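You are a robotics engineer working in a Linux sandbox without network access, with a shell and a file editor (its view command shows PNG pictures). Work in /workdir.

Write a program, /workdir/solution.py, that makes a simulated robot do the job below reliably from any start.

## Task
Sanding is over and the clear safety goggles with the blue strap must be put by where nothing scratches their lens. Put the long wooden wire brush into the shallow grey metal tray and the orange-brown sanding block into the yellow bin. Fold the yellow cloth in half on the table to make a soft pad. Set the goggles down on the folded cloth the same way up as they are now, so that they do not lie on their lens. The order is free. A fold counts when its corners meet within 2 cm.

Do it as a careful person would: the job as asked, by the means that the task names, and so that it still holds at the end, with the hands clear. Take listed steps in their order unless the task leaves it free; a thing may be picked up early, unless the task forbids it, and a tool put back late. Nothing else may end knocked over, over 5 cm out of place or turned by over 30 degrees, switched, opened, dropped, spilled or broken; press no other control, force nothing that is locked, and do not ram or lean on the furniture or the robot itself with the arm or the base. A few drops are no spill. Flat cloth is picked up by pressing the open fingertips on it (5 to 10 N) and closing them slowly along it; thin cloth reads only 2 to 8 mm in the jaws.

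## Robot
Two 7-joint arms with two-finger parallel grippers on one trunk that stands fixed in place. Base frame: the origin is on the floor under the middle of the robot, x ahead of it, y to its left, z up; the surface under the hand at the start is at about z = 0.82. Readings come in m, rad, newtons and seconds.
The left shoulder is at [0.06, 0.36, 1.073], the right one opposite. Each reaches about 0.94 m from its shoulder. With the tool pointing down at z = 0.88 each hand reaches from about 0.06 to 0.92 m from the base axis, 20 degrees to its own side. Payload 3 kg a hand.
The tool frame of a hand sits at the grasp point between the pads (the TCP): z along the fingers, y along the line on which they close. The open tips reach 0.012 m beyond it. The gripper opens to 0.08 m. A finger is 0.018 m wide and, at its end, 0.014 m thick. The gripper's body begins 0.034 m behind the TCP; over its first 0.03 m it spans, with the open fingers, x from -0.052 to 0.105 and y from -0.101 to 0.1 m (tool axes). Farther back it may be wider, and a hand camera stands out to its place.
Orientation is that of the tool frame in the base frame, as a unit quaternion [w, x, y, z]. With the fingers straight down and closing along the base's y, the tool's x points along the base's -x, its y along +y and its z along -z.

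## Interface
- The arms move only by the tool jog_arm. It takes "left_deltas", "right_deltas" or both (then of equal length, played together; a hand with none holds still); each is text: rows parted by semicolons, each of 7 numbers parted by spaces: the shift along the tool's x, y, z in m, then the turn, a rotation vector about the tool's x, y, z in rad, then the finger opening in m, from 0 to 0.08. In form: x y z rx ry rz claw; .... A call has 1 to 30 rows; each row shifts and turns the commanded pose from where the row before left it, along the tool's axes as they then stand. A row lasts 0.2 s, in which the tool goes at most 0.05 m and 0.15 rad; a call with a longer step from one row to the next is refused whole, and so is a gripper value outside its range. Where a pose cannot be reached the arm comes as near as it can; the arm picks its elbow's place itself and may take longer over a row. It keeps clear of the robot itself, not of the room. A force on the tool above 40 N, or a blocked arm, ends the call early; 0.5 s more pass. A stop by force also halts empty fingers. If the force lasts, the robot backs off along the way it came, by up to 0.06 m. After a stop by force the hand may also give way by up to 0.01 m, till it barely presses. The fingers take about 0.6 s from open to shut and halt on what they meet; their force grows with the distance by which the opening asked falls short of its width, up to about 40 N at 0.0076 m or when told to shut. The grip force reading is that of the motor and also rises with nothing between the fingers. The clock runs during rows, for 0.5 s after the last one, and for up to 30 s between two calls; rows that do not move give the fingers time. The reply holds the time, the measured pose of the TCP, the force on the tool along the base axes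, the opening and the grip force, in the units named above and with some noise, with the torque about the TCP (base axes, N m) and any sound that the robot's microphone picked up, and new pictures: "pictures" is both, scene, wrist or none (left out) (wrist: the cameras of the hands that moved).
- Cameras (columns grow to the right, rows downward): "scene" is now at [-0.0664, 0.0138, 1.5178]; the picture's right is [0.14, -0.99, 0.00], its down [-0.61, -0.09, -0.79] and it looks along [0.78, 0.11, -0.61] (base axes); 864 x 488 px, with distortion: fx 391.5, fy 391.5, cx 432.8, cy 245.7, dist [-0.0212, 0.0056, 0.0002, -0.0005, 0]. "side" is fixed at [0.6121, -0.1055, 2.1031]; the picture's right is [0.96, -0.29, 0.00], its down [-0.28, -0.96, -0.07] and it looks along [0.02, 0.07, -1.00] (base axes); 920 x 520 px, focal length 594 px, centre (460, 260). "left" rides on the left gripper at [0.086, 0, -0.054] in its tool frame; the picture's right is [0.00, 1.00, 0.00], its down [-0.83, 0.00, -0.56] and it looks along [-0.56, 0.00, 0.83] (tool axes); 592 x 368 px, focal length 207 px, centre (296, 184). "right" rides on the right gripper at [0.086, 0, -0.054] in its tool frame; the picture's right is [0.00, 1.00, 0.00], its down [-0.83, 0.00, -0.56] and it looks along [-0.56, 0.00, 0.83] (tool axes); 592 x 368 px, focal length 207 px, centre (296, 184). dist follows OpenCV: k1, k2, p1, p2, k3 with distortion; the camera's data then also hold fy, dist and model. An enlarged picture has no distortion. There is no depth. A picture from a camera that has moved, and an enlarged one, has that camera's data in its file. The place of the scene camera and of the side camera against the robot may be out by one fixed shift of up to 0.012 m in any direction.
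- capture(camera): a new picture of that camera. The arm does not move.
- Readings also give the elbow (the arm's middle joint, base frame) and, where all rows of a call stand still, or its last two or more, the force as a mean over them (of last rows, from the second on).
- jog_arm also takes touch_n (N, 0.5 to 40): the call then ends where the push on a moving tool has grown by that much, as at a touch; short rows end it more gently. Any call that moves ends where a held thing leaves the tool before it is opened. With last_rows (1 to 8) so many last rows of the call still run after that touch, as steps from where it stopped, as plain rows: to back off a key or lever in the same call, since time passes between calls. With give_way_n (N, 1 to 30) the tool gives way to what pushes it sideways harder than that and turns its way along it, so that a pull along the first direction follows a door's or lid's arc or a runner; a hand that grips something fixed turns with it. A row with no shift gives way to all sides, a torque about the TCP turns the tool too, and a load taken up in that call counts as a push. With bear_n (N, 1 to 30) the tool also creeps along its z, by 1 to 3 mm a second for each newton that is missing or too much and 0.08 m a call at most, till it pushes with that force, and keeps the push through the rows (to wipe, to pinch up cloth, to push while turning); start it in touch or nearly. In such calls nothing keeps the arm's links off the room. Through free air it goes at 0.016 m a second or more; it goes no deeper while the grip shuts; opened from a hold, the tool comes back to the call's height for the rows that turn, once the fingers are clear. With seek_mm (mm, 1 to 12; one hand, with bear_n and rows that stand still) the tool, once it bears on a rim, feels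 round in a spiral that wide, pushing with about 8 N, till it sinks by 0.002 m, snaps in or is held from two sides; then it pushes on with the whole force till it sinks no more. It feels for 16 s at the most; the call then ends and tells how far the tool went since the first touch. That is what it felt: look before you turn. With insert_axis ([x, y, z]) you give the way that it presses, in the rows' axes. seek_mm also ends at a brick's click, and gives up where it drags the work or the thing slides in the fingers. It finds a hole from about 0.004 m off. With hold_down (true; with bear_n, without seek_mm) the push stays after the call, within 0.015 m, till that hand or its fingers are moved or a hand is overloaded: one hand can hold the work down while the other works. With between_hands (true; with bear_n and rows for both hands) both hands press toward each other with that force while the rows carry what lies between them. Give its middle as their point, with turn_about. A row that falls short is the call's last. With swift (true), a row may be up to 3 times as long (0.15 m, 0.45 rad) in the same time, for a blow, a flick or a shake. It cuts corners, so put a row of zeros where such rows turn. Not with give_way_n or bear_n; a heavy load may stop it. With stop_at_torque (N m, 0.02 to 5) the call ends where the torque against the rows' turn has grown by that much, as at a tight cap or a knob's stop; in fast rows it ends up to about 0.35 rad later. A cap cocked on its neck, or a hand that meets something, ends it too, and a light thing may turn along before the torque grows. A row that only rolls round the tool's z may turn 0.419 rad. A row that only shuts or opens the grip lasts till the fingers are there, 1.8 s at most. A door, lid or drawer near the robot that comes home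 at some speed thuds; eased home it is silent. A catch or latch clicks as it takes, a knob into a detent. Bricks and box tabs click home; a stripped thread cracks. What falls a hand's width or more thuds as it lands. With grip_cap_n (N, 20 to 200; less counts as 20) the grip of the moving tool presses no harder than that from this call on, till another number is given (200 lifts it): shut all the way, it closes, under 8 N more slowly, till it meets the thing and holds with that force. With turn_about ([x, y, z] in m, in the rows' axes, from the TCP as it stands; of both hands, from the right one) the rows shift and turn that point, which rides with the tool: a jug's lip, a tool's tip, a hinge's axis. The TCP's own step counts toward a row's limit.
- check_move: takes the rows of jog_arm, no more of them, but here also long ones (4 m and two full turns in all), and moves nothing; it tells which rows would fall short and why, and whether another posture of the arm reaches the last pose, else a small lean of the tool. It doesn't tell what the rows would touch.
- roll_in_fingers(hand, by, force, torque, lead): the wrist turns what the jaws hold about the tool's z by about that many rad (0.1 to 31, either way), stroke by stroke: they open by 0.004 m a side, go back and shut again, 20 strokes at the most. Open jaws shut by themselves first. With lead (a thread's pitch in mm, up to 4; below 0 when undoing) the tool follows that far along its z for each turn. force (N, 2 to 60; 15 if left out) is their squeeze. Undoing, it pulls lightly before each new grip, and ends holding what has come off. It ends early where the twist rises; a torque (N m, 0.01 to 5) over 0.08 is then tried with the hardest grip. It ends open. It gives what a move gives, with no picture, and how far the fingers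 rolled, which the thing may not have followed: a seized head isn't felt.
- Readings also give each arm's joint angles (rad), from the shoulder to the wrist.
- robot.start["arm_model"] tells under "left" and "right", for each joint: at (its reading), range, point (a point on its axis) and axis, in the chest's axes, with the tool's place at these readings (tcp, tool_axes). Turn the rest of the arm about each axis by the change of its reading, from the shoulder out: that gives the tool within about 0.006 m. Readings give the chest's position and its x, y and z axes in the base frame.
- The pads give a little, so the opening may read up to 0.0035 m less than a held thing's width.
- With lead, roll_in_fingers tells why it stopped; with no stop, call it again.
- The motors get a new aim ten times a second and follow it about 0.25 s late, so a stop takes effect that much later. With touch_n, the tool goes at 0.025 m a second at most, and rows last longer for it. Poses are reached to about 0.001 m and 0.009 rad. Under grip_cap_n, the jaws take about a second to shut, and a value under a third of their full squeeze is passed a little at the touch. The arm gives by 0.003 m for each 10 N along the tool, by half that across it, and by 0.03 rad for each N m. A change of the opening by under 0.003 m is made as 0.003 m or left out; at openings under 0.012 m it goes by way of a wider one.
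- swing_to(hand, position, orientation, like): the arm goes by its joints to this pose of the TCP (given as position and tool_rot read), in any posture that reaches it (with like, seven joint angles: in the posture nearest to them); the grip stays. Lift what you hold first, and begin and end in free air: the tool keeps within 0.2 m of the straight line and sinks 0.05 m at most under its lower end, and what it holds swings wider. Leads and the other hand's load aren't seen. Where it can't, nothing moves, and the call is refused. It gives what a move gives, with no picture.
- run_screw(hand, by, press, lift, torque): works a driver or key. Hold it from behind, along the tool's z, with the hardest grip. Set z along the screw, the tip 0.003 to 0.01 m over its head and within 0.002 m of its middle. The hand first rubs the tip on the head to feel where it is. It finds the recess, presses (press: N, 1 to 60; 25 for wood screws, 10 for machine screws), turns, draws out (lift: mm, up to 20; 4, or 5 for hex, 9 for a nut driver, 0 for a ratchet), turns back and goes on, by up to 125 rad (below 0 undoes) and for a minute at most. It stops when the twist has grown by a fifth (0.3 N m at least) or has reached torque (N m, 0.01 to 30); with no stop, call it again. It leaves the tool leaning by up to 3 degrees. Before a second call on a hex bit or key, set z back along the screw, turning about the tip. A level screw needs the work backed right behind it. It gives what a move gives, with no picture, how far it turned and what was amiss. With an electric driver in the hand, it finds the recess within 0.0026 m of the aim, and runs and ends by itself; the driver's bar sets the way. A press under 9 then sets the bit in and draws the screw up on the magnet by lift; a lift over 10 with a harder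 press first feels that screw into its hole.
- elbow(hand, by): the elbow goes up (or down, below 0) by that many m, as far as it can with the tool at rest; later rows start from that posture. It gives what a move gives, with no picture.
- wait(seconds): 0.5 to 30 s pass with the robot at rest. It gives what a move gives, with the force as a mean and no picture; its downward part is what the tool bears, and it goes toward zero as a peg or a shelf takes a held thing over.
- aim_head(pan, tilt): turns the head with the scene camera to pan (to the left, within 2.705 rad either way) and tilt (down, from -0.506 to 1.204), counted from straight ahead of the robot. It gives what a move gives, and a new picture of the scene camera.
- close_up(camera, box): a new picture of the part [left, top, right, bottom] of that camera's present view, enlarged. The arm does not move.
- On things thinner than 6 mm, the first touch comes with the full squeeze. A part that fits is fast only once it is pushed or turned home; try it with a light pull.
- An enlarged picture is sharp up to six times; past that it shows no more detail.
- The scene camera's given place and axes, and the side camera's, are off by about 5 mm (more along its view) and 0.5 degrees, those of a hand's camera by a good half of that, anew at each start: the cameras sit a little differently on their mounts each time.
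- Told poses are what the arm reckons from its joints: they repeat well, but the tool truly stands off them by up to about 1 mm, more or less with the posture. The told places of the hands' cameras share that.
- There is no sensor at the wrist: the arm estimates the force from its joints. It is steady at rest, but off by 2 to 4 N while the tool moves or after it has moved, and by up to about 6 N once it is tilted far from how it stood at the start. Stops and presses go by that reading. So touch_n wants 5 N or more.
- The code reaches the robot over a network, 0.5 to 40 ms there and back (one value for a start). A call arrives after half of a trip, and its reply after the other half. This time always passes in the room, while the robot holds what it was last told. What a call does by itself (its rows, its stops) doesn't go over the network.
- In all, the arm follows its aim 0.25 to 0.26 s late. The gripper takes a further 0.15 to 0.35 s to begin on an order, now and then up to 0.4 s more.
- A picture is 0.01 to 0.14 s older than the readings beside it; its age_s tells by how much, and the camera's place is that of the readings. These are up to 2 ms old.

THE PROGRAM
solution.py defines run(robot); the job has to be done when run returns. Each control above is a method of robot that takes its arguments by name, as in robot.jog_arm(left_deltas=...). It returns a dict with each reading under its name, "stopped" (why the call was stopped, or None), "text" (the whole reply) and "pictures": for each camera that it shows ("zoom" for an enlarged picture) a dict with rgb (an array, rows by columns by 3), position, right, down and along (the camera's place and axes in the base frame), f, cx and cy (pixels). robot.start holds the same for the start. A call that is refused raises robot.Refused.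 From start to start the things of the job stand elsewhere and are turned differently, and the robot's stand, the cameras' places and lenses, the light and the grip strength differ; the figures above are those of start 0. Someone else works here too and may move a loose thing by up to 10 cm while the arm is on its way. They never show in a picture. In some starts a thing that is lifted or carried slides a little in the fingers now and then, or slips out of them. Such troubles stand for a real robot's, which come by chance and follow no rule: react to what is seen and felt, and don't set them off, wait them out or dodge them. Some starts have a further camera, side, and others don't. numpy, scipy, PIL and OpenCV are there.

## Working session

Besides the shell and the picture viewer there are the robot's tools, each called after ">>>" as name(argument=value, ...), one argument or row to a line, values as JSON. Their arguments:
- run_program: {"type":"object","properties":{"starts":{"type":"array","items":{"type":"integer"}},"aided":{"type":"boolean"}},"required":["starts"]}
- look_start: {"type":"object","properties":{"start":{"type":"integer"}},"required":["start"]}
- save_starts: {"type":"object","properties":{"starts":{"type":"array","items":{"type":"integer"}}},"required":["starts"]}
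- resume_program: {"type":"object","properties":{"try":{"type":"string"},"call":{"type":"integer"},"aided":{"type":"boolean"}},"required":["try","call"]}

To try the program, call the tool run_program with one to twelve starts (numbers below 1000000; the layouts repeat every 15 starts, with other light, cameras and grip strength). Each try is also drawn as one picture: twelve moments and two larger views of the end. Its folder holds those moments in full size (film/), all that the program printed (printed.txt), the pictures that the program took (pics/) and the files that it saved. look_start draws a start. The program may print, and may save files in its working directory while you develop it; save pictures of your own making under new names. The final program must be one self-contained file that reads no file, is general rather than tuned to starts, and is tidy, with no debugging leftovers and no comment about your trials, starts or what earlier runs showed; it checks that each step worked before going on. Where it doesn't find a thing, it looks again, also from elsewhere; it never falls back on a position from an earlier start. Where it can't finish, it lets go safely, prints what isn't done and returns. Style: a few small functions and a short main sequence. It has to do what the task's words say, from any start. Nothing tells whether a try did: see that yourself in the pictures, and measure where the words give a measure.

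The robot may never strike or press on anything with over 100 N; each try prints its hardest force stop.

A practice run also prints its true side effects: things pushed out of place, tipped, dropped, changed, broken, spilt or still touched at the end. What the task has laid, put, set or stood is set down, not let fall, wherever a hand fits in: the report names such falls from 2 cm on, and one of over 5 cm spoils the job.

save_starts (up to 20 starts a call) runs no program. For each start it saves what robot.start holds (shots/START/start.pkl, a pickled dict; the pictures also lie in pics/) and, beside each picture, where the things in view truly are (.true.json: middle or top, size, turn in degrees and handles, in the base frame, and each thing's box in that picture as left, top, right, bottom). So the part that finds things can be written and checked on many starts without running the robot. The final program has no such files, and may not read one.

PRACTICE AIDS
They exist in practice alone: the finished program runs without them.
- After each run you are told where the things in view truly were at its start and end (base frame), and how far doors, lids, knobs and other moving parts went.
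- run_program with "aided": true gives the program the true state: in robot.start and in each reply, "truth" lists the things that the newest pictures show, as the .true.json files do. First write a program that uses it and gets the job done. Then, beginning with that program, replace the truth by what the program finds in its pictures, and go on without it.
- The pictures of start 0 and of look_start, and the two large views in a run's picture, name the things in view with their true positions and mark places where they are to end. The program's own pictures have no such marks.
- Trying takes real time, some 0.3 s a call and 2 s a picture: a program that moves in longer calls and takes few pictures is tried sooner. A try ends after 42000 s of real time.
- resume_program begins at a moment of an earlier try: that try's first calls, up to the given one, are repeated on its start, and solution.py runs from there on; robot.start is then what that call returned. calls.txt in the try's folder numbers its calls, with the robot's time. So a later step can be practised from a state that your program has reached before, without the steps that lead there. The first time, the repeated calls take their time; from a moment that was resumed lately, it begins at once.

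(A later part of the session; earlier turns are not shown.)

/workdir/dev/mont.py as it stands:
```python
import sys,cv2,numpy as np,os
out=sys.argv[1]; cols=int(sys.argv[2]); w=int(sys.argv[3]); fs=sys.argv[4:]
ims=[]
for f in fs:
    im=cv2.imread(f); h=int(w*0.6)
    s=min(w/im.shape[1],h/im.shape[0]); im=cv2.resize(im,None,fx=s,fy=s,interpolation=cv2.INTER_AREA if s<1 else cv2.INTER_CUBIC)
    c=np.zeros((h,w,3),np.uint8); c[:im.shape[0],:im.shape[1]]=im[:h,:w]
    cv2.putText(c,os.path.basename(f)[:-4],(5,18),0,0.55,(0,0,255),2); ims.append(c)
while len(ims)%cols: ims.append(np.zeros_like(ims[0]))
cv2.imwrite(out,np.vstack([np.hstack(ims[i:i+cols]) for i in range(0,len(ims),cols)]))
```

View /workdir/dev/m.jpg

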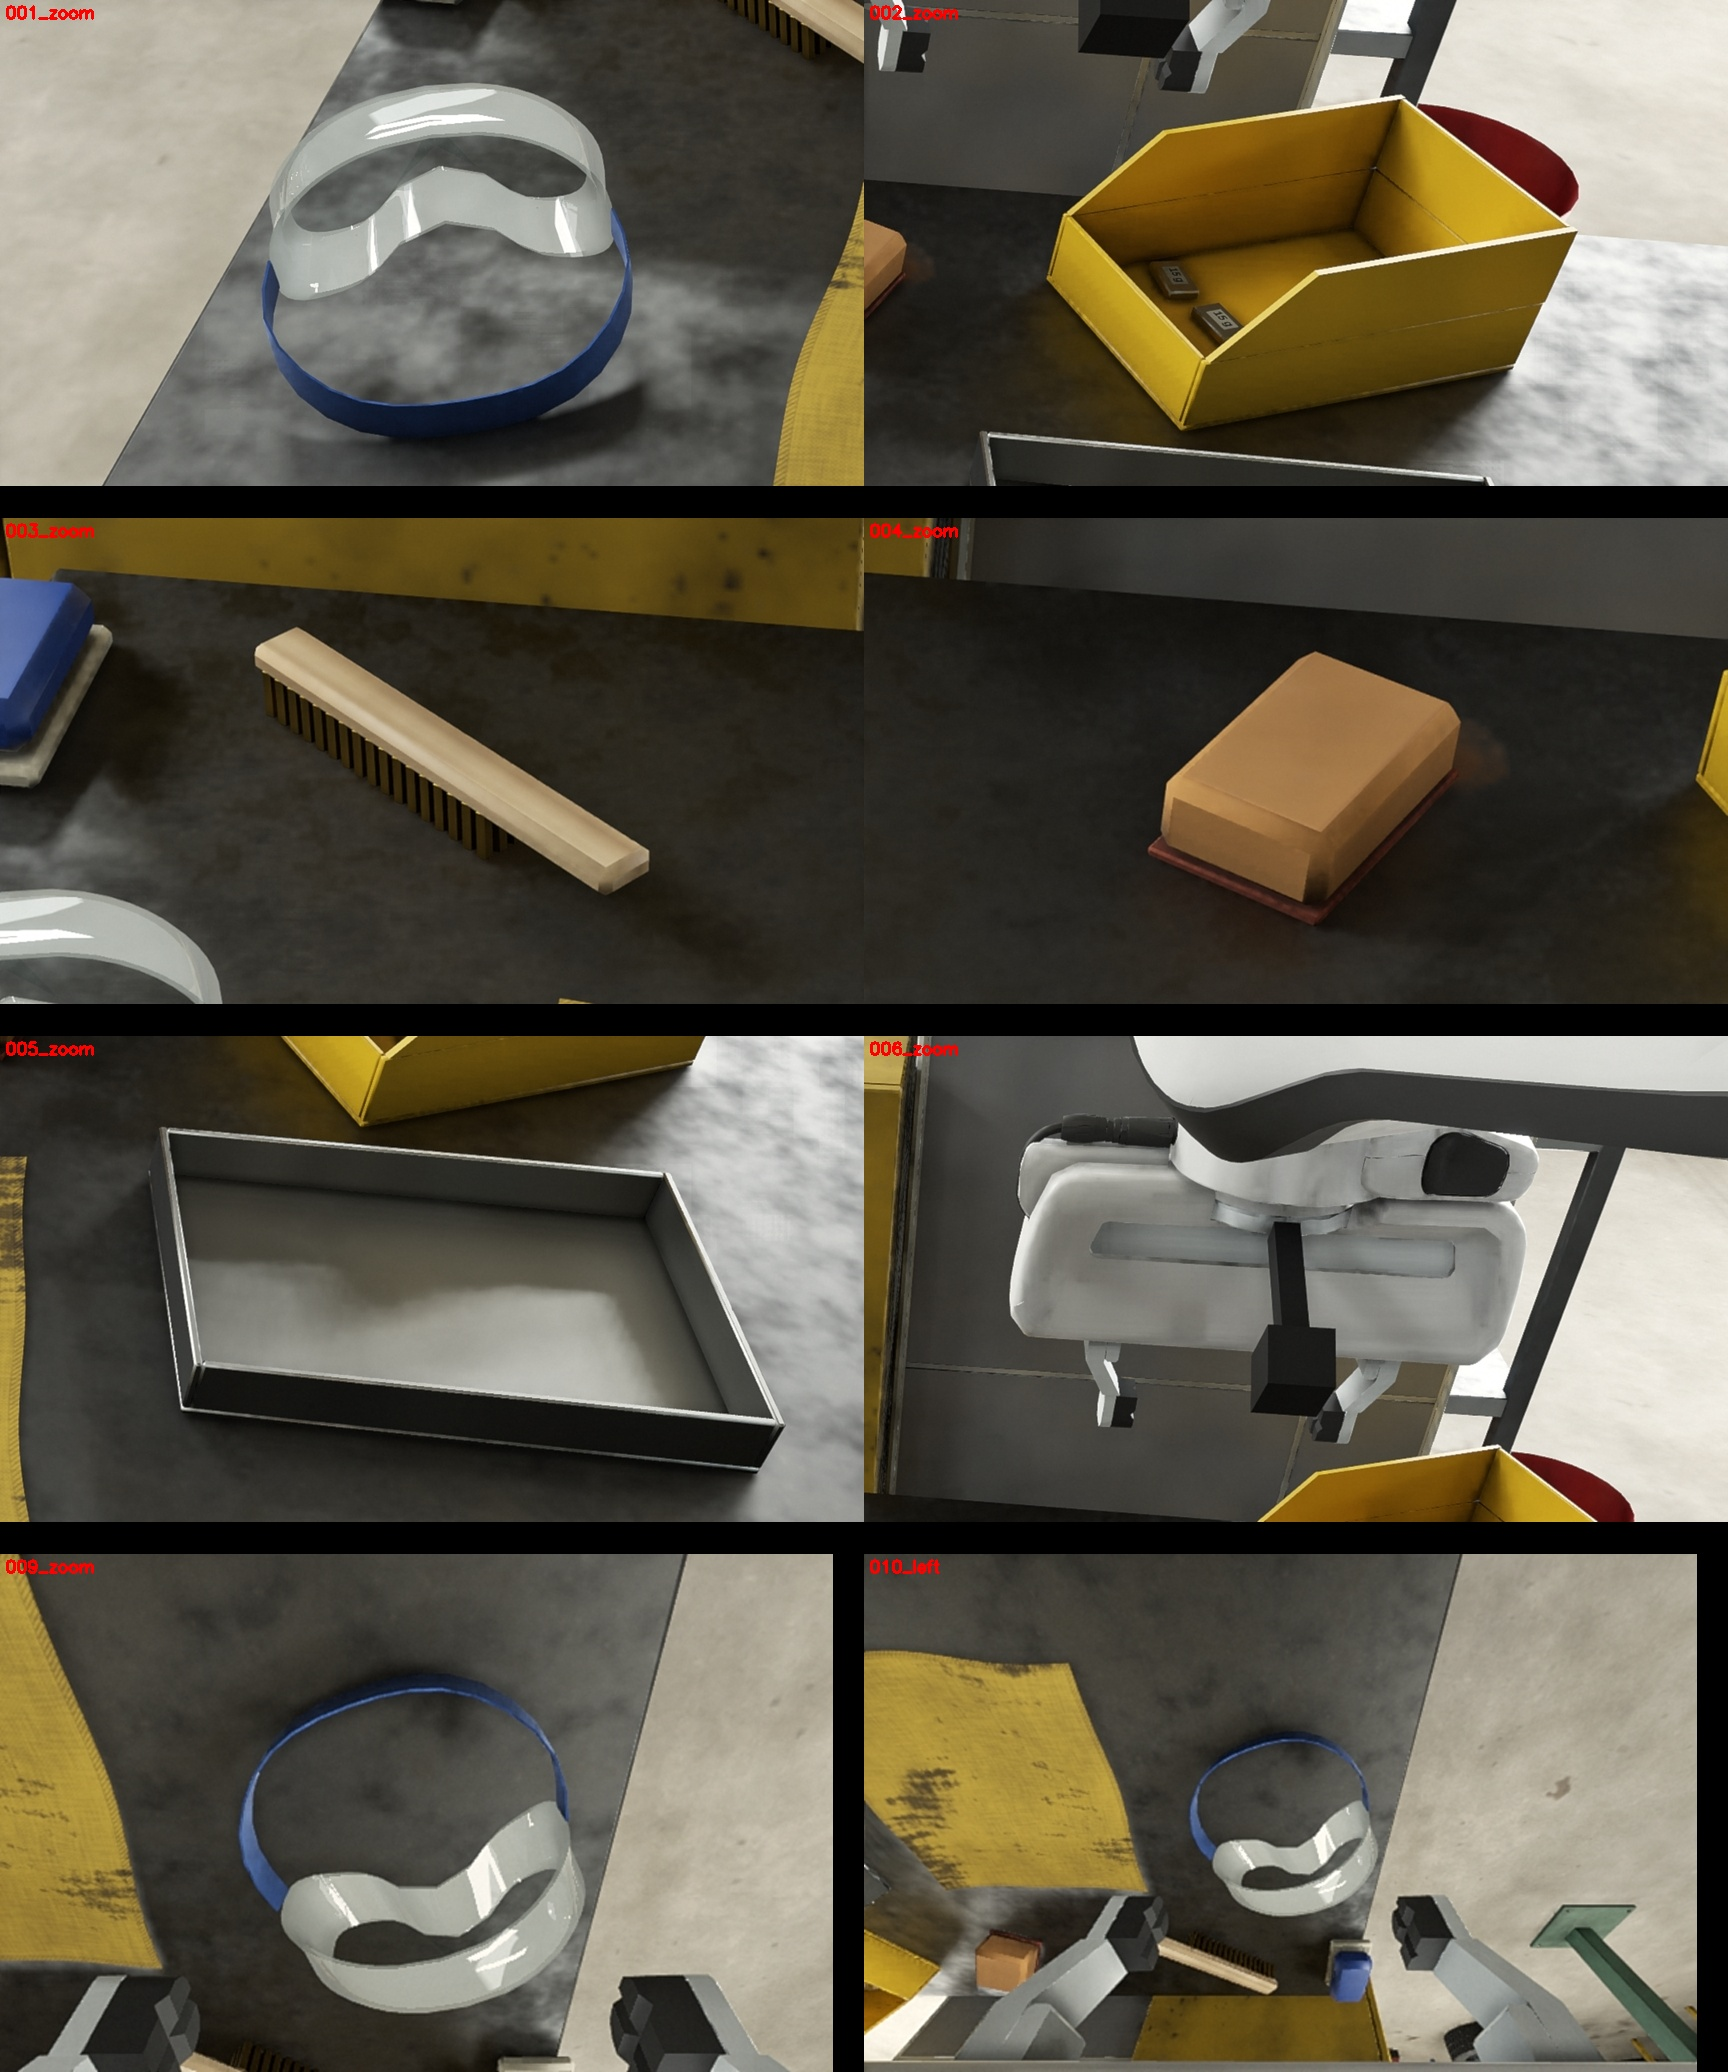

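```bash
cd /workdir; cat > dev/lib.py <<'E'
import numpy as np, cv2
from scipy.spatial.transform import Rotation as Rot, Slerp
HANDS=('left','right')
def q2R(q): return Rot.from_quat([q[1],q[2],q[3],q[0]]).as_matrix()
def R2q(R):
    x,y,z,w=Rot.from_matrix(R).as_quat(); return [float(w),float(x),float(y),float(z)]
def rx(a): return Rot.from_rotvec([a,0,0]).as_matrix()
def ry(a): return Rot.from_rotvec([0,a,0]).as_matrix()
def rz(a): return Rot.from_rotvec([0,0,a]).as_matrix()
DOWN=np.diag([-1.,1,-1])
def down(yaw=0,pitch=0,roll=0):
    """yaw 0: camera toward the robot. pitch>0: fingers point away from the camera side (camera sinks)"""
    return rz(yaw)@DOWN@ry(-pitch)@rx(roll)
D=np.radians
class Bot:
    def __init__(s,robot):
        s.r=robot; s.last=robot.start; s.claw={h:robot.start[h+'_grip_width'] for h in HANDS}; s.truth={}
        s.note(robot.start)
    def note(s,r):
        if 'left_position' in r: s.last=r
        for t in r.get('truth',[]) or []: s.truth[t['name']]=t
        return r
    def pose(s,h): return np.array(s.last[h+'_position']),q2R(s.last[h+'_tool_rot'])
    def rows(s,h,way,n_each):
        p,R=s.pose(h); out=[]; c0=s.claw[h]
        for (p1,R1,c),n in zip(way,n_each):
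            c=c0 if c is None else c
            p0,R0=p,R; rv=Rot.from_matrix(R0.T@R1).as_rotvec()
            for k in range(1,n+1):
                pk=p0+(np.array(p1)-p0)*k/n; Rk=R0@Rot.from_rotvec(rv*k/n).as_matrix()
                out.append(np.r_[R.T@(pk-p),rv/n,c0+(c-c0)*k/n]); p,R=pk,Rk
            c0=c
        s.claw[h]=c0
        return out
    def move(s,ways,step=0.04,turn=0.12,nmin=1,hold=0,**kw):
        hs=list(ways); m=len(ways[hs[0]]); ns=[nmin]*m
        for h in hs:
            p,R=s.pose(h)
            for i,(p1,R1,c) in enumerate(ways[h]):
                ns[i]=max(ns[i],int(np.ceil(np.linalg.norm(np.array(p1)-p)/step)),int(np.ceil(Rot.from_matrix(R.T@R1).magnitude()/turn))); p,R=np.array(p1),R1
        rows={h:s.rows(h,ways[h],ns) for h in hs}
        for h in hs: rows[h]+=[np.r_[np.zeros(6),s.claw[h]]]*hold
        n=len(rows[hs[0]]); pics=kw.pop('pictures',None)
        for i in range(0,n,30):
            a={h+'_deltas':'; '.join(' '.join('%.5f'%v for v in r) for r in rows[h][i:i+30]) for h in hs}
            if pics and i+30>=n: a['pictures']=pics
            r=s.note(s.r.jog_arm(**a,**kw))
            if r['stopped']: print('   stopped:',r['stopped']); break
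        return r
    def go(s,h,p,R=None,claw=None,**kw):
        return s.move({h:[(p,s.pose(h)[1] if R is None else R,claw)]},**kw)
    def state(s,tag=''):
        print(tag,'t',s.last['t'],*[f"| {h[0]} {s.last[h+'_position']} F {s.last[h+'_ft_force']} w {s.last[h+'_grip_width']} g {s.last[h+'_gripper_force']}" for h in HANDS])
    def zoom(s,cam,pic,X,half):
        u,v=proj(pic,X); H,W=pic['rgb'].shape[:2]; hw=half*W/H
        u=min(max(u,hw),W-hw); v=min(max(v,half),H-half)
        return s.note(s.r.close_up(camera=cam,box=[int(u-hw),int(v-half),int(u+hw),int(v+half)]))['pictures']['zoom']
def proj(p,X):
    d=np.array(X,float)-p['position']
    return np.stack([d@p['right'],d@p['down']],-1)/(d@p['along'])[...,None]*p['f']+[p['cx'],p['cy']]
def back(p,uv,z):
    uv=np.array(uv,float); d=((uv[...,0]-p['cx'])/p['f'])[...,None]*p['right']+((uv[...,1]-p['cy'])/p['f'])[...,None]*p['down']+np.array(p['along'])
    return p['position']+d*((z-p['position'][2])/d[...,2])[...,None]
E
cat > solution.py <<'E'
import sys; sys.path.insert(0,'/workdir/dev')
from lib import *
def run(robot):
    b=Bot(robot)
    # left camera looks horizontally at the right hand
    b.move({'right':[((0.55,-0.12,1.10),down(0),0.08)]})
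    b.state()
    # left tool: camera axis along -y
    a=np.array([0,-1,0.]); upv=np.array([0,0,1.])
    al=np.array([-0.56,0,0.83]); al/=np.linalg.norm(al)
    Rl=down(D(-90),D(56))
    print(Rl@al)
    r=b.go('left',(0.55,0.25,1.16),Rl,pictures='wrist'); b.state()
    pl=r['pictures']['left']
    b.zoom('left',pl,(0.55,-0.12,1.20),75)
    r=b.go('right',(0.55,-0.12,1.10),down(D(90)),pictures='wrist'); b.state()
    b.zoom('left',pl,(0.55,-0.12,1.20),75)
    b.zoom('scene',robot.start['pictures']['scene'],(0.55,-0.12,1.17),70)
    r=b.go('right',(0.55,-0.12,1.10),down(D(-90)),claw=0.0,pictures='wrist',hold=3); b.state()
    b.zoom('left',pl,(0.55,-0.12,1.20),75)
    b.zoom('scene',robot.start['pictures']['scene'],(0.55,-0.12,1.17),70)
    r=b.go('right',(0.55,-0.12,1.10),down(D(0)),claw=0.04,pictures='wrist',hold=3); b.state()
    b.zoom('left',pl,(0.55,-0.12,1.13),35)
E
```

```text
(no output)
```

>>> run_program(
  starts=[0],
  aided=true,
)

```text
start 0: the program ran to its end; ended at 19 s after 11 calls; force stops 0; side effects: none; picture: runs/003_start0/film.png
truly, at the start (base frame, m): wire brush middle [0.852, 0.223, 0.839], turned 51.0 degrees; silver plug tray top [0.644, -0.3, 0.824], turned 90.0 degrees; sanding block middle [0.88, -0.091, 0.837], turned -30.0 degrees; parts bin middle [0.896, -0.365, 0.87], turned -157.0 degrees; polishing cloth middle [0.599, 0.031, 0.821], its own corners [[0.732, -0.105, 0.821], [0.736, 0.155, 0.821], [0.473, 0.162, 0.821], [0.469, -0.098, 0.821]], 100% lying open; body repair table top top [0.71, -0.2, 0.82], turned 90.0 degrees; safety goggles middle [0.609, 0.33, 0.857], turned 111.0 degrees; plug tray middle [0.644, -0.3, 0.837], turned 90.0 degrees
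truly, at the end (base frame, m): wire brush middle [0.852, 0.223, 0.839], turned 51.0 degrees; silver plug tray top [0.644, -0.3, 0.824], turned 90.0 degrees; sanding block middle [0.88, -0.091, 0.837], turned -30.0 degrees; parts bin middle [0.896, -0.365, 0.87], turned -157.0 degrees; polishing cloth middle [0.599, 0.031, 0.821], its own corners [[0.732, -0.105, 0.821], [0.736, 0.155, 0.821], [0.473, 0.162, 0.821], [0.469, -0.098, 0.821]], 100% lying open; body repair table top top [0.71, -0.2, 0.82], turned 90.0 degrees; safety goggles middle [0.609, 0.33, 0.857], turned 111.0 degrees; plug tray middle [0.644, -0.3, 0.837], turned 90.0 degrees; wheel weight middle [0.86, -0.293, 0.827], turned -145.0 degrees
 t 1.2 | l [0.507, 0.3271, 1.1795] F [-1.0, -0.8, -0.2] w 0.08 g 0.1 | r [0.5492, -0.1203, 1.1002] F [-1.2, 0.3, -2.2] w 0.08 g 0.1
[ 2.22044603e-16 -9.99999991e-01  1.30767393e-04]
 t 4.7 | l [0.5501, 0.2497, 1.1599] F [-1.3, -1.2, 0.7] w 0.08 g 0.0 | r [0.5494, -0.1198, 1.1002] F [-2.0, 1.9, -0.5] w 0.08 g 0.1
 t 8.0 | l [0.5503, 0.2498, 1.1597] F [-2.1, -1.6, 0.2] w 0.08 g 0.0 | r [0.5498, -0.1198, 1.1001] F [-0.6, 0.6, -1.8] w 0.08 g 0.1
 t 17.4 | l [0.5503, 0.2498, 1.1597] F [-1.3, -0.4, 1.2] w 0.08 g 0.0 | r [0.5502, -0.1196, 1.0998] F [-1.0, 1.2, -1.5] w 0.0 g 31.1
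 t 18.8 | l [0.55, 0.2503, 1.1598] F [-0.3, -1.1, 0.6] w 0.08 g 0.0 | r [0.5497, -0.12, 1.0996] F [-3.2, 0.5, -1.1] w 0.0078 g 0.0
```

```bash
cd /workdir; cat runs/003_start0/calls.txt; ls runs/003_start0/pics; python3 dev/mont.py dev/m.jpg 2 864 runs/003_start0/pics/*_zoom.png
```

```text
1 1.2 s jog_arm
2 4.7 s jog_arm
3 4.7 s close_up
4 8.0 s jog_arm
5 8.1 s close_up
6 8.1 s close_up
7 17.4 s jog_arm
8 17.4 s close_up
9 17.4 s close_up
10 18.8 s jog_arm
11 18.8 s close_up
000_left.json
000_left.png
000_right.json
000_right.png
000_scene.json
000_scene.png
000_side.json
000_side.png
002_left.json
002_left.png
003_zoom.json
003_zoom.png
004_right.json
004_right.png
006_zoom.json
006_zoom.png
007_zoom.json
007_zoom.png
008_right.json
008_right.png
010_zoom.json
010_zoom.png
011_zoom.json
011_zoom.png
012_right.json
012_right.png
013_zoom.json
013_zoom.png
```

View /workdir/dev/m.jpg

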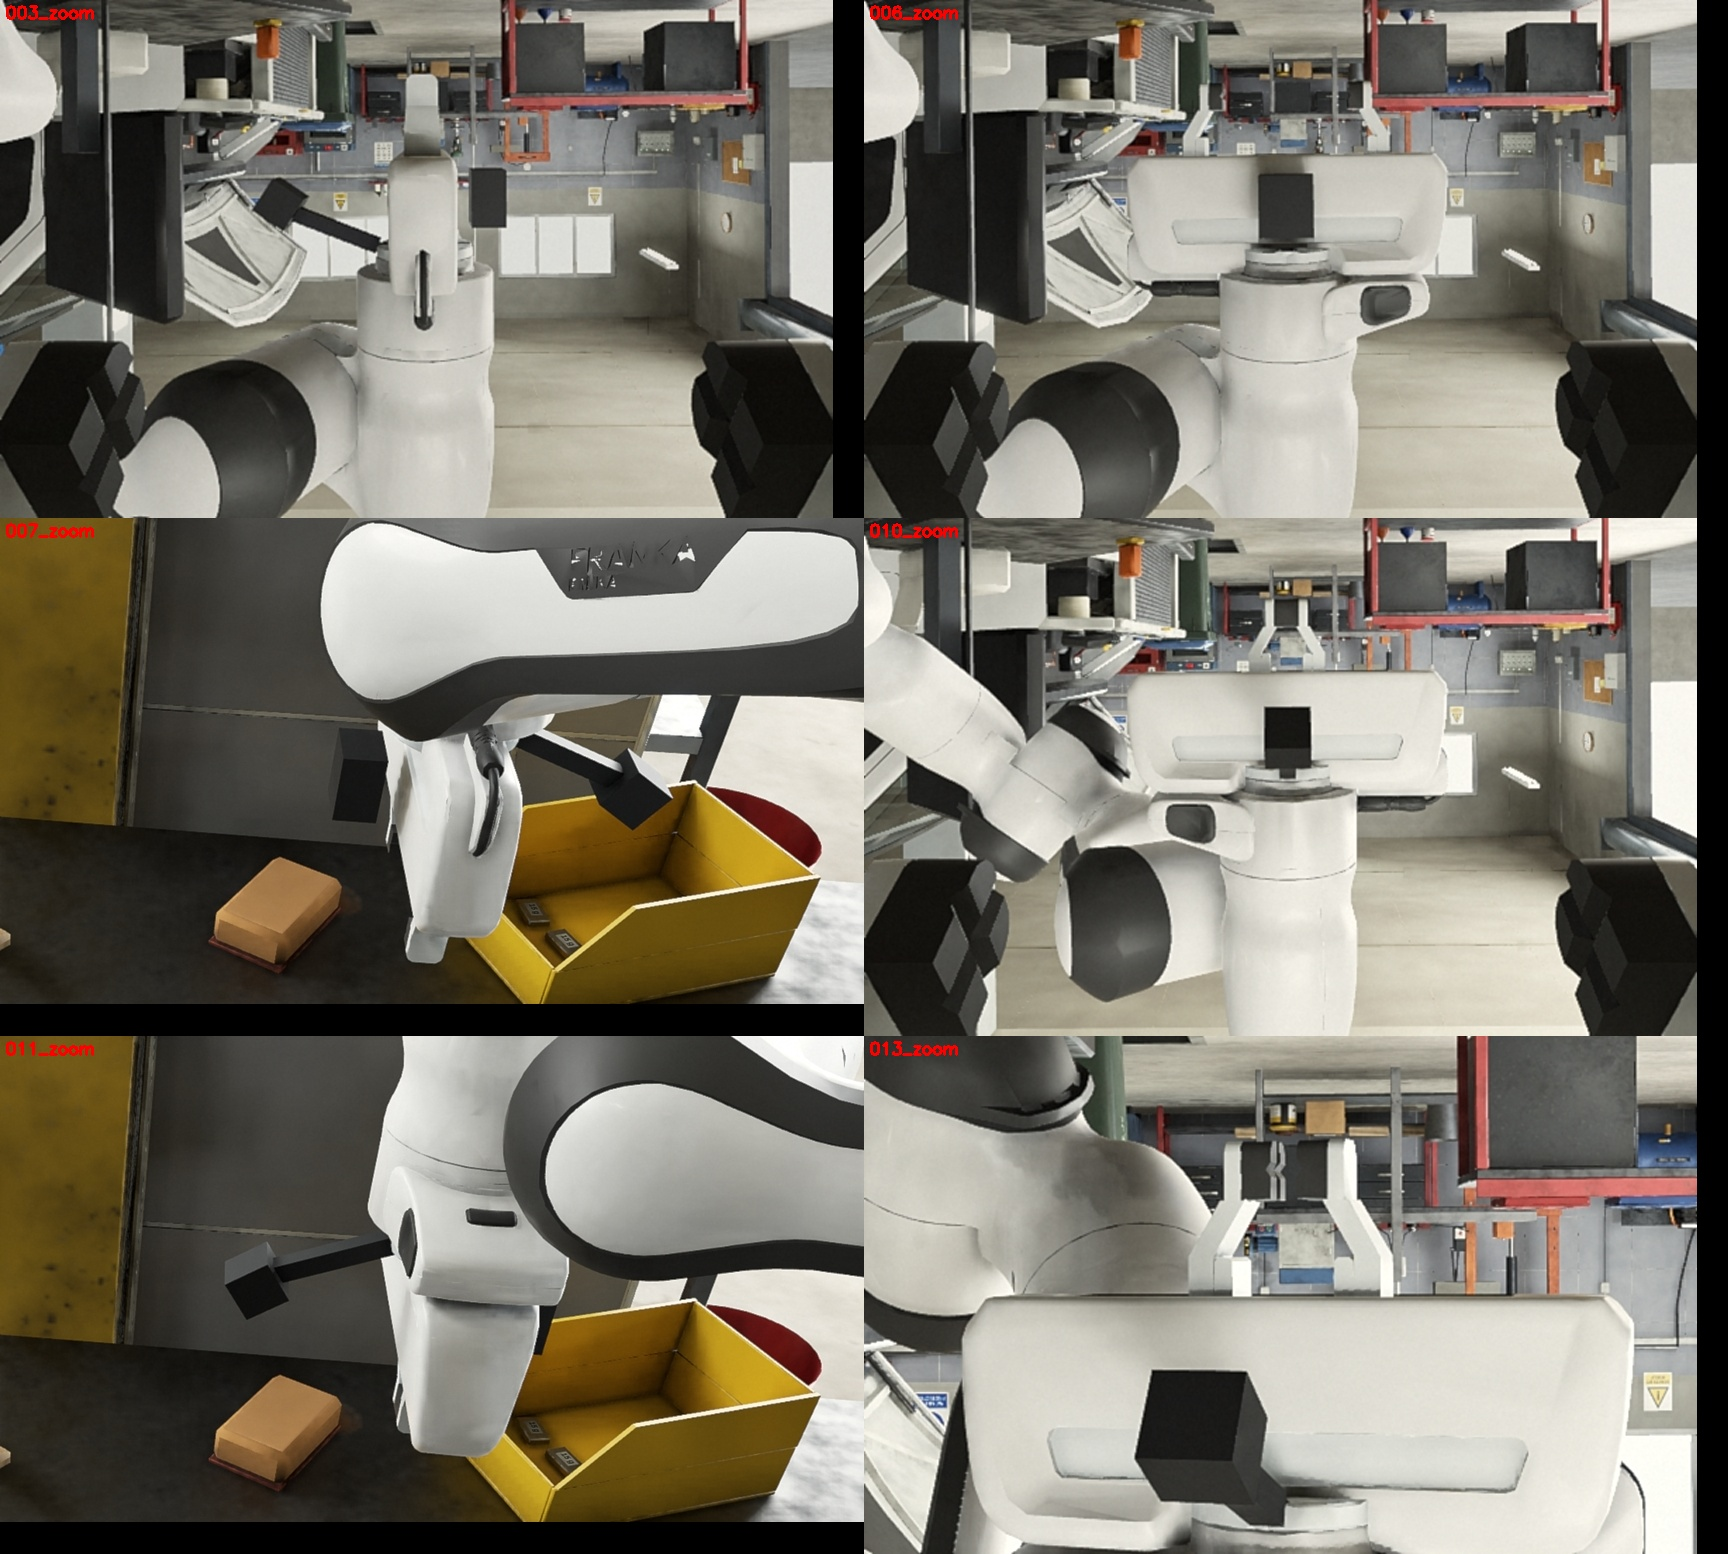

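```bash
cd /workdir; cat runs/003_start0/printed.txt | tail -3; python3 - <<'E'
import sys,json; sys.path.insert(0,'dev')
from lib import *
def load(f):
    p=json.load(open(f+'.json')); p={k:np.array(v) if isinstance(v,list) else v for k,v in p.items()}; p['rgb']=cv2.imread(f+'.png')[...,::-1]; return p
outs=[]
for f,R,plane in (('003_zoom',down(0),'xz'),('006_zoom',down(D(90)),'yz')):
    p=load('runs/003_start0/pics/'+f)
    a=np.arange(-0.16,0.16,0.0004); z=np.arange(-0.26,0.03,0.0004)
    A,Z=np.meshgrid(a,z)
    P=np.stack([A,0*A,Z] if plane=='xz' else [0*A,A,Z],-1)@R.T+[0.5495,-0.1198,1.1002]
    uv=proj(p,P).astype(np.float32); im=cv2.remap(p['rgb'],uv[...,0],uv[...,1],cv2.INTER_CUBIC)
    im=(255*(im/255.)**0.7).astype(np.uint8)
    for v in np.arange(-0.16,0.16,0.02):
        x=int((v+0.16)/0.0004); cv2.line(im,(x,0),(x,im.shape[0]),(255,0,0),1); cv2.putText(im,'%d'%round(v*1000),(x+2,12),0,0.4,(255,255,0),1)
    for v in np.arange(-0.26,0.03,0.02):
        y=int((v+0.26)/0.0004); cv2.line(im,(0,y),(im.shape[1],y),(255,0,0),1); cv2.putText(im,'%d'%round(v*1000),(2,y-2),0,0.4,(255,255,0),1)
    outs.append(im)
cv2.imwrite('dev/m.jpg',np.hstack(outs)[...,::-1])
E
```

```text
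 t 8.0 | l [0.5503, 0.2498, 1.1597] F [-2.1, -1.6, 0.2] w 0.08 g 0.0 | r [0.5498, -0.1198, 1.1001] F [-0.6, 0.6, -1.8] w 0.08 g 0.1
 t 17.4 | l [0.5503, 0.2498, 1.1597] F [-1.3, -0.4, 1.2] w 0.08 g 0.0 | r [0.5502, -0.1196, 1.0998] F [-1.0, 1.2, -1.5] w 0.0 g 31.1
 t 18.8 | l [0.55, 0.2503, 1.1598] F [-0.3, -1.1, 0.6] w 0.08 g 0.0 | r [0.5497, -0.12, 1.0996] F [-3.2, 0.5, -1.1] w 0.0078 g 0.0
```

View /workdir/dev/m.jpg

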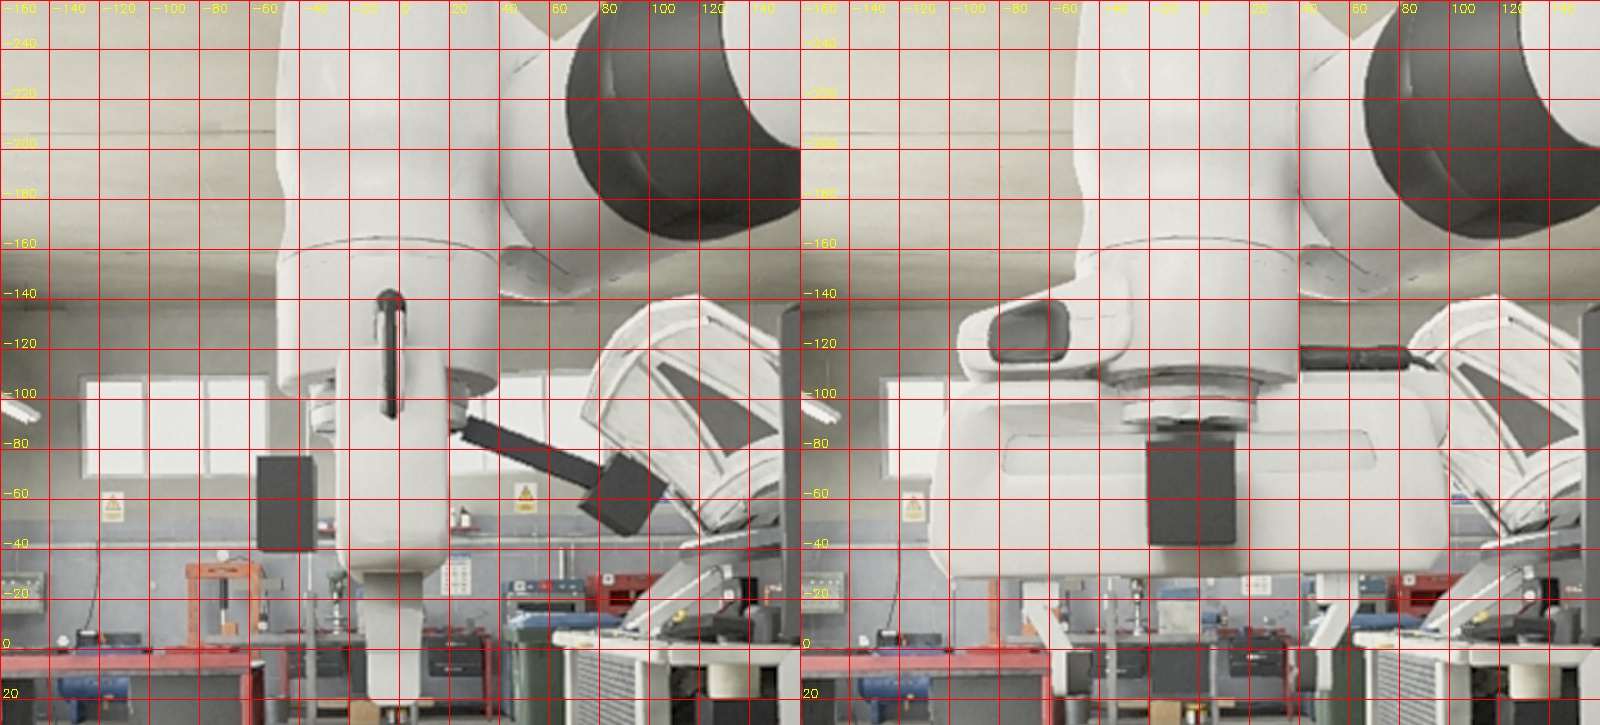

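```bash
cd /workdir; cat >> dev/lib.py <<'E'
def layout(robot):
    import pickle
    for s in range(15):
        d=pickle.load(open(f'/workdir/shots/{s}/start.pkl','rb'))
        if np.allclose(d['left_position'],robot.start['left_position'],atol=0.003): return s
def load(f):
    import json
    p=json.load(open(f+'.json')); p={k:np.array(v) if isinstance(v,list) else v for k,v in p.items()}; p['rgb']=cv2.imread(f+'.png')[...,::-1]; return p
E
cat > solution.py <<'E'
import sys; sys.path.insert(0,'/workdir/dev')
from lib import *
import time
def run(robot):
    b=Bot(robot); t0=time.time()
    sc=robot.start['pictures']['scene']
    C=np.array(b.truth['polishing cloth']['own_corners']); fr,fl,nl,nr=C
    def look(tag):
        b.zoom('scene',sc,C.mean(0)+[0,0,0.03],70)
        print(tag,b.truth['polishing cloth'],round(time.time()-t0))
    ins=0.02; w=0.035
    P={'left':fl+[-ins,-ins,0],'right':fr+[-ins,ins,0]}
    Q={'left':nl+[ins,-ins,0],'right':nr+[ins,ins,0]}
    R={'left':down(D(-90)),'right':down(D(90))}
    up=np.array([0,0,1.])
    b.move({h:[(P[h]+up*0.15,R[h],w),(P[h]+up*0.025,R[h],w)] for h in HANDS},pictures='wrist'); b.state('above')
    look('above')
    for h in HANDS:
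        r=b.go(h,P[h]+up*0.0,touch_n=6,step=0.005); b.state('touch')
    print(r['text'])
    r=b.move({h:[(b.pose(h)[0],R[h],0.0)] for h in HANDS},nmin=10,hold=3,bear_n=7,pictures='wrist'); b.state('closed'); print(r['text'])
    look('closed')
    b.move({h:[(P[h]+up*0.04+[-0.005,0,0],R[h],0.0)] for h in HANDS},step=0.01,pictures='wrist'); b.state('lift')
    look('lift')
    L=0.22
    def arc(h,a): 
        m=(P[h]+Q[h])/2; return m+(P[h]-m)*np.cos(a)+up*(0.012+0.09*np.sin(a))
    b.move({h:[(arc(h,D(a)),R[h],0.0) for a in range(30,91,15)] for h in HANDS},step=0.015,pictures='wrist'); b.state('mid')
    look('mid')
    b.move({h:[(arc(h,D(a)),R[h],0.0) for a in range(105,175,15)]+[(Q[h]+up*0.02,R[h],0.0)] for h in HANDS},step=0.015,pictures='wrist'); b.state('end')
    look('end')
    b.move({h:[(Q[h]+up*0.02,R[h],0.04)] for h in HANDS},nmin=4,hold=3,pictures='wrist'); b.state('open')
    look('open')
    b.move({h:[(Q[h]+up*0.25,R[h],0.04)] for h in HANDS},step=0.03,pictures='wrist'); b.state('up')
    look('up')
E
```

```text
(no output)
```

>>> run_program(
  starts=[0],
  aided=true,
)

```text
start 0: the program ran to its end; ended at 26 s after 16 calls; force stops 0; side effects: none; picture: runs/004_start0/film.png
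truly, at the start (base frame, m): wire brush middle [0.852, 0.223, 0.839], turned 51.0 degrees; silver plug tray top [0.644, -0.3, 0.824], turned 90.0 degrees; sanding block middle [0.88, -0.091, 0.837], turned -30.0 degrees; parts bin middle [0.896, -0.365, 0.87], turned -157.0 degrees; polishing cloth middle [0.599, 0.031, 0.821], its own corners [[0.732, -0.105, 0.821], [0.736, 0.155, 0.821], [0.473, 0.162, 0.821], [0.469, -0.098, 0.821]], 100% lying open; body repair table top top [0.71, -0.2, 0.82], turned 90.0 degrees; safety goggles middle [0.609, 0.33, 0.857], turned 111.0 degrees; plug tray middle [0.644, -0.3, 0.837], turned 90.0 degrees
truly, at the end (base frame, m): wire brush middle [0.852, 0.223, 0.839], turned 51.0 degrees; silver plug tray top [0.644, -0.3, 0.824], turned 90.0 degrees; sanding block middle [0.88, -0.091, 0.837], turned -30.0 degrees; parts bin middle [0.896, -0.365, 0.87], turned -157.0 degrees; polishing cloth middle [0.613, 0.031, 0.821], its own corners [[0.747, -0.103, 0.821], [0.749, 0.153, 0.821], [0.488, 0.161, 0.821], [0.486, -0.099, 0.821]], 100% lying open; body repair table top top [0.71, -0.2, 0.82], turned 90.0 degrees; safety goggles middle [0.609, 0.33, 0.857], turned 111.0 degrees; plug tray middle [0.644, -0.3, 0.837], turned 90.0 degrees
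21], [0.742, 0.152, 0.821], [0.49, 0.161, 0.821], [0.488, -0.099, 0.821]], 'lies_open': 1.0} 59
   stopped: stopped in row 3 (left hand): the held thing left the tool; the commanded pose is now the measured one
lift t 16.7 | l [0.7105, 0.1352, 0.8531] F [0.9, -2.7, -1.8] w 0.0 g 10.8 | r [0.7066, -0.0852, 0.8548] F [-1.7, 0.8, -3.3] w 0.0 g 10.6
lift {'name': 'polishing cloth', 'centre': [0.613, 0.031, 0.821], 'corners': [[0.488, 0.161, 0.821], [0.486, -0.099, 0.821], [0.747, -0.103, 0.821], [0.749, 0.153, 0.821]], 'top_z': 0.821, 'own_corners': [[0.747, -0.103, 0.821], [0.749, 0.153, 0.821], [0.488, 0.161, 0.821], [0.486, -0.099, 0.821]], 'lies_open': 1.0} 65
mid t 19.3 | l [0.6043, 0.1394, 0.9225] F [1.1, -1.8, -2.8] w 0.0 g 10.7 | r [0.6009, -0.0807, 0.923] F [-0.9, -0.2, -1.8] w 0.0 g 10.4
mid {'name': 'polishing cloth', 'centre': [0.613, 0.031, 0.821], 'corners': [[0.488, 0.161, 0.821], [0.486, -0.099, 0.821], [0.747, -0.103, 0.821], [0.749, 0.153, 0.821]], 'top_z': 0.821, 'own_corners': [[0.747, -0.103, 0.821], [0.749, 0.153, 0.821], [0.488, 0.161, 0.821], [0.486, -0.099, 0.821]], 'lies_open': 1.0} 70
end t 22.2 | l [0.4931, 0.1422, 0.8412] F [0.5, -2.2, -1.3] w 0.0 g 10.1 | r [0.4887, -0.0786, 0.8409] F [-1.4, 0.7, 0.7] w 0.0 g 10.5
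end {'name': 'polishing cloth', 'centre': [0.613, 0.031, 0.821], 'corners': [[0.488, 0.161, 0.821], [0.486, -0.099, 0.821], [0.747, -0.103, 0.821], [0.749, 0.153, 0.821]], 'top_z': 0.821, 'own_corners': [[0.747, -0.103, 0.821], [0.749, 0.153, 0.821], [0.488, 0.161, 0.821], [0.486, -0.099, 0.821]], 'lies_open': 1.0} 76
open t 24.2 | l [0.4932, 0.1417, 0.8414] F [-0.3, -2.2, -2.2] w 0.0397 g 0.1 | r [0.4887, -0.0781, 0.841] F [-1.8, 0.3, -1.2] w 0.0399 g 0.1
open {'name': 'polishing cloth', 'centre': [0.613, 0.031, 0.821], 'corners': [[0.488, 0.161, 0.821], [0.486, -0.099, 0.821], [0.747, -0.103, 0.821], [0.749, 0.153, 0.821]], 'top_z': 0.821, 'own_corners': [[0.747, -0.103, 0.821], [0.749, 0.153, 0.821], [0.488, 0.161, 0.821], [0.486, -0.099, 0.821]], 'lies_open': 1.0} 80
up t 26.4 | l [0.4927, 0.1426, 1.071] F [-0.1, -0.7, -2.5] w 0.0397 g 0.0 | r [0.4889, -0.0767, 1.0713] F [-0.5, 1.6, -1.3] w 0.0399 g 0.2
up {'name': 'polishing cloth', 'centre': [0.613, 0.031, 0.821], 'corners': [[0.488, 0.161, 0.821], [0.486, -0.099, 0.821], [0.747, -0.103, 0.821], [0.749, 0.153, 0.821]], 'top_z': 0.821, 'own_corners': [[0.747, -0.103, 0.821], [0.749, 0.153, 0.821], [0.488, 0.161, 0.821], [0.486, -0.099, 0.821]], 'lies_open': 1.0} 85
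```

```bash
cd /workdir; R=runs/004_start0; head -60 $R/printed.txt | cut -c1-330; ls $R/pics/*.png; python3 dev/mont.py dev/m.jpg 3 600 $(ls $R/pics/*.png | sed -n 5,13p)
```

```text
above t 4.2 | l [0.7153, 0.135, 0.8465] F [-1.1, -1.5, -2.0] w 0.0351 g 0.0 | r [0.7121, -0.0847, 0.8464] F [0.1, 1.2, -0.1] w 0.0351 g 0.0
above {'name': 'polishing cloth', 'centre': [0.599, 0.031, 0.821], 'corners': [[0.473, 0.162, 0.821], [0.469, -0.098, 0.821], [0.732, -0.105, 0.821], [0.736, 0.155, 0.821]], 'top_z': 0.821, 'own_corners': [[0.732, -0.105, 0.821], [0.736, 0.155, 0.821], [0.473, 0.162, 0.821], [0.469, -0.098, 0.821]], 'lies_open': 1.0} 7
   stopped: stopped in row 5 (left hand): the force on the tool changed by as much as was asked; the commanded pose now lies on the row's line, as far along as the tool got
touch t 5.7 | l [0.7157, 0.1348, 0.8337] F [2.4, -2.4, -1.9] w 0.0351 g 0.0 | r [0.712, -0.0849, 0.8459] F [-2.2, 2.0, -2.0] w 0.0351 g 0.1
   stopped: stopped in row 4 (right hand): the force on the tool changed by as much as was asked; the commanded pose now lies on the row's line, as far along as the tool got
touch t 7.1 | l [0.7158, 0.1348, 0.8338] F [2.2, -2.1, -2.2] w 0.0351 g 0.0 | r [0.7122, -0.0847, 0.834] F [-1.6, 1.7, 0.4] w 0.0351 g 0.0
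t: 7.1
left_position: [0.7158, 0.1348, 0.8338]
left_tool_rot: [0.001, 0.706, 0.708, -0.001]
left_ft_force: [2.2, -2.1, -2.2]
left_torque: [0.35, 0.3, 0.15]
left_grip_width: 0.0351
left_gripper_force: 0.0
left_joint angles: [0.161, 0.75, 0.199, 1.607, -0.188, 0.803, -1.131]
left_elbow: [0.3281, 0.2999, 1.249]
right_position: [0.7122, -0.0847, 0.834]
right_tool_rot: [-0.002, -0.707, 0.708, 0.0]
right_ft_force: [-1.6, 1.7, 0.4]
right_torque: [-0.28, -0.17, -0.1]
right_grip_width: 0.0351
right_gripper_force: 0.0
right_joint angles: [0.281, 0.789, 0.145, 1.525, -0.14, 0.841, -1.093]
right_elbow: [0.3271, -0.27, 1.238]
right joints allow a turn about the tool's z of: [3.491, -2.793]
chest position: [-0.0001, -0.0001, 1.0729]
chest axes: [[1.0, 0.0, 0.0001], [0.0, 1.0, 0.0], [-0.0001, 0.0, 1.0]]
head pan, tilt: [0.141, 0.661]
stopped in row 4 (right hand): the force on the tool changed by as much as was asked; the commanded pose now lies on the row's line, as far along as the tool got
closed t 15.4 | l [0.7165, 0.1341, 0.8336] F [1.8, -1.2, 6.0] w 0.0 g 10.4 | r [0.7126, -0.0846, 0.8337] F [-1.3, 1.5, 7.2] w 0.0 g 10.7
t: 15.4
left_position: [0.7165, 0.1341, 0.8336]
left_tool_rot: [0.0, 0.708, 0.707, 0.003]
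left_ft_force: [1.8, -1.2, 6.0]
left_mean force: [1.63, -1.14, 6.78]
left_torque: [0.16, 0.24, 0.12]
left_grip_width: 0.0
left_gripper_force: 10.4
left_joint angles: [0.164, 0.754, 0.197, 1.602, -0.194, 0.803, -1.127]
left_elbow: [0.3289, 0.2991, 1.2479]
right_position: [0.7126, -0.0846, 0.8337]
right_tool_rot: [0.004, -0.707, 0.707, -0.001]
right_ft_force: [-1.3, 1.5, 7.2]
right_mean force: [-1.1, 1.51, 7.06]
right_torque: [-0.01, -0.16, -0.04]
right_grip_width: 0.0
right_gripper_force: 10.7
right_joint angles: [0.278, 0.785, 0.148, 1.536, -0.14, 0.82, -1.094]
right_elbow: [0.3269, -0.271, 1.2389]
left joints allow a turn about the tool's z of: [2.793, -3.665]
right joints allow a turn about the tool's z of: [3.491, -2.793]
chest position: [-0.0004, -0.0001, 1.0729]
chest axes: [[1.0, 0.0, 0.0004], [0.0, 1.0, 0.0], [-0.0004, 0.0, 1.0]]
head pan, tilt: [0.141, 0.661]
closed {'name': 'polishing cloth', 'centre': [0.614, 0.031, 0.821], 'corners': [[0.49, 0.161, 0.821], [0.488, -0.099, 0.821], [0.739, -0.105, 0.821], [0.742, 0.152, 0.821]], 'top_z': 0.822, 'own_corners': [[0.739, -0.105, 0.821], [0.742, 0.152, 0.821], [0.49, 0.161, 0.821], [0.488, -0.099, 0.821]], 'lies_open': 1.0} 59
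   stopped: stopped in row 3 (left hand): the held thing left the tool; the commanded pose is now the measured one
lift t 16.7 | l [0.7105, 0.1352, 0.8531] F [0.9, -2.7, -1.8] w 0.0 g 10.8 | r [0.7066, -0.0852, 0.8548] F [-1.7, 0.8, -3.3] w 0.0 g 10.6
lift {'name': 'polishing cloth', 'centre': [0.613, 0.031, 0.821], 'corners': [[0.488, 0.161, 0.821], [0.486, -0.099, 0.821], [0.747, -0.103, 0.821], [0.749, 0.153, 0.821]], 'top_z': 0.821, 'own_corners': [[0.747, -0.103, 0.821], [0.749, 0.153, 0.821], [0.488, 0.161, 0.821], [0.486, -0.099, 0.821]], 'lies_open': 1.0} 65
mid t 19.3 | l [0.6043, 0.1394, 0.9225] F [1.1, -1.8, -2.8] w 0.0 g 10.7 | r [0.6009, -0.0807, 0.923] F [-0.9, -0.2, -1.8] w 0.0 g 10.4
mid {'name': 'polishing cloth', 'centre': [0.613, 0.031, 0.821], 'corners': [[0.488, 0.161, 0.821], [0.486, -0.099, 0.821], [0.747, -0.103, 0.821], [0.749, 0.153, 0.821]], 'top_z': 0.821, 'own_corners': [[0.747, -0.103, 0.821], [0.749, 0.153, 0.821], [0.488, 0.161, 0.821], [0.486, -0.099, 0.821]], 'lies_open': 1.0} 70
end t 22.2 | l [0.4931, 0.1422, 0.8412] F [0.5, -2.2, -1.3] w 0.0 g 10.1 | r [0.4887, -0.0786, 0.8409] F [-1.4, 0.7, 0.7] w 0.0 g 10.5
runs/004_start0/pics/000_left.png
runs/004_start0/pics/000_right.png
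runs/004_start0/pics/000_scene.png
runs/004_start0/pics/000_side.png
runs/004_start0/pics/001_left.png
runs/004_start0/pics/001_right.png
runs/004_start0/pics/002_zoom.png
runs/004_start0/pics/006_left.png
runs/004_start0/pics/006_right.png
runs/004_start0/pics/008_zoom.png
runs/004_start0/pics/009_left.png
runs/004_start0/pics/009_right.png
runs/004_start0/pics/010_zoom.png
runs/004_start0/pics/011_left.png
runs/004_start0/pics/011_right.png
runs/004_start0/pics/012_zoom.png
runs/004_start0/pics/013_left.png
runs/004_start0/pics/013_right.png
runs/004_start0/pics/015_zoom.png
runs/004_start0/pics/016_left.png
runs/004_start0/pics/016_right.png
runs/004_start0/pics/017_zoom.png
runs/004_start0/pics/018_left.png
runs/004_start0/pics/018_right.png
runs/004_start0/pics/019_zoom.png
```

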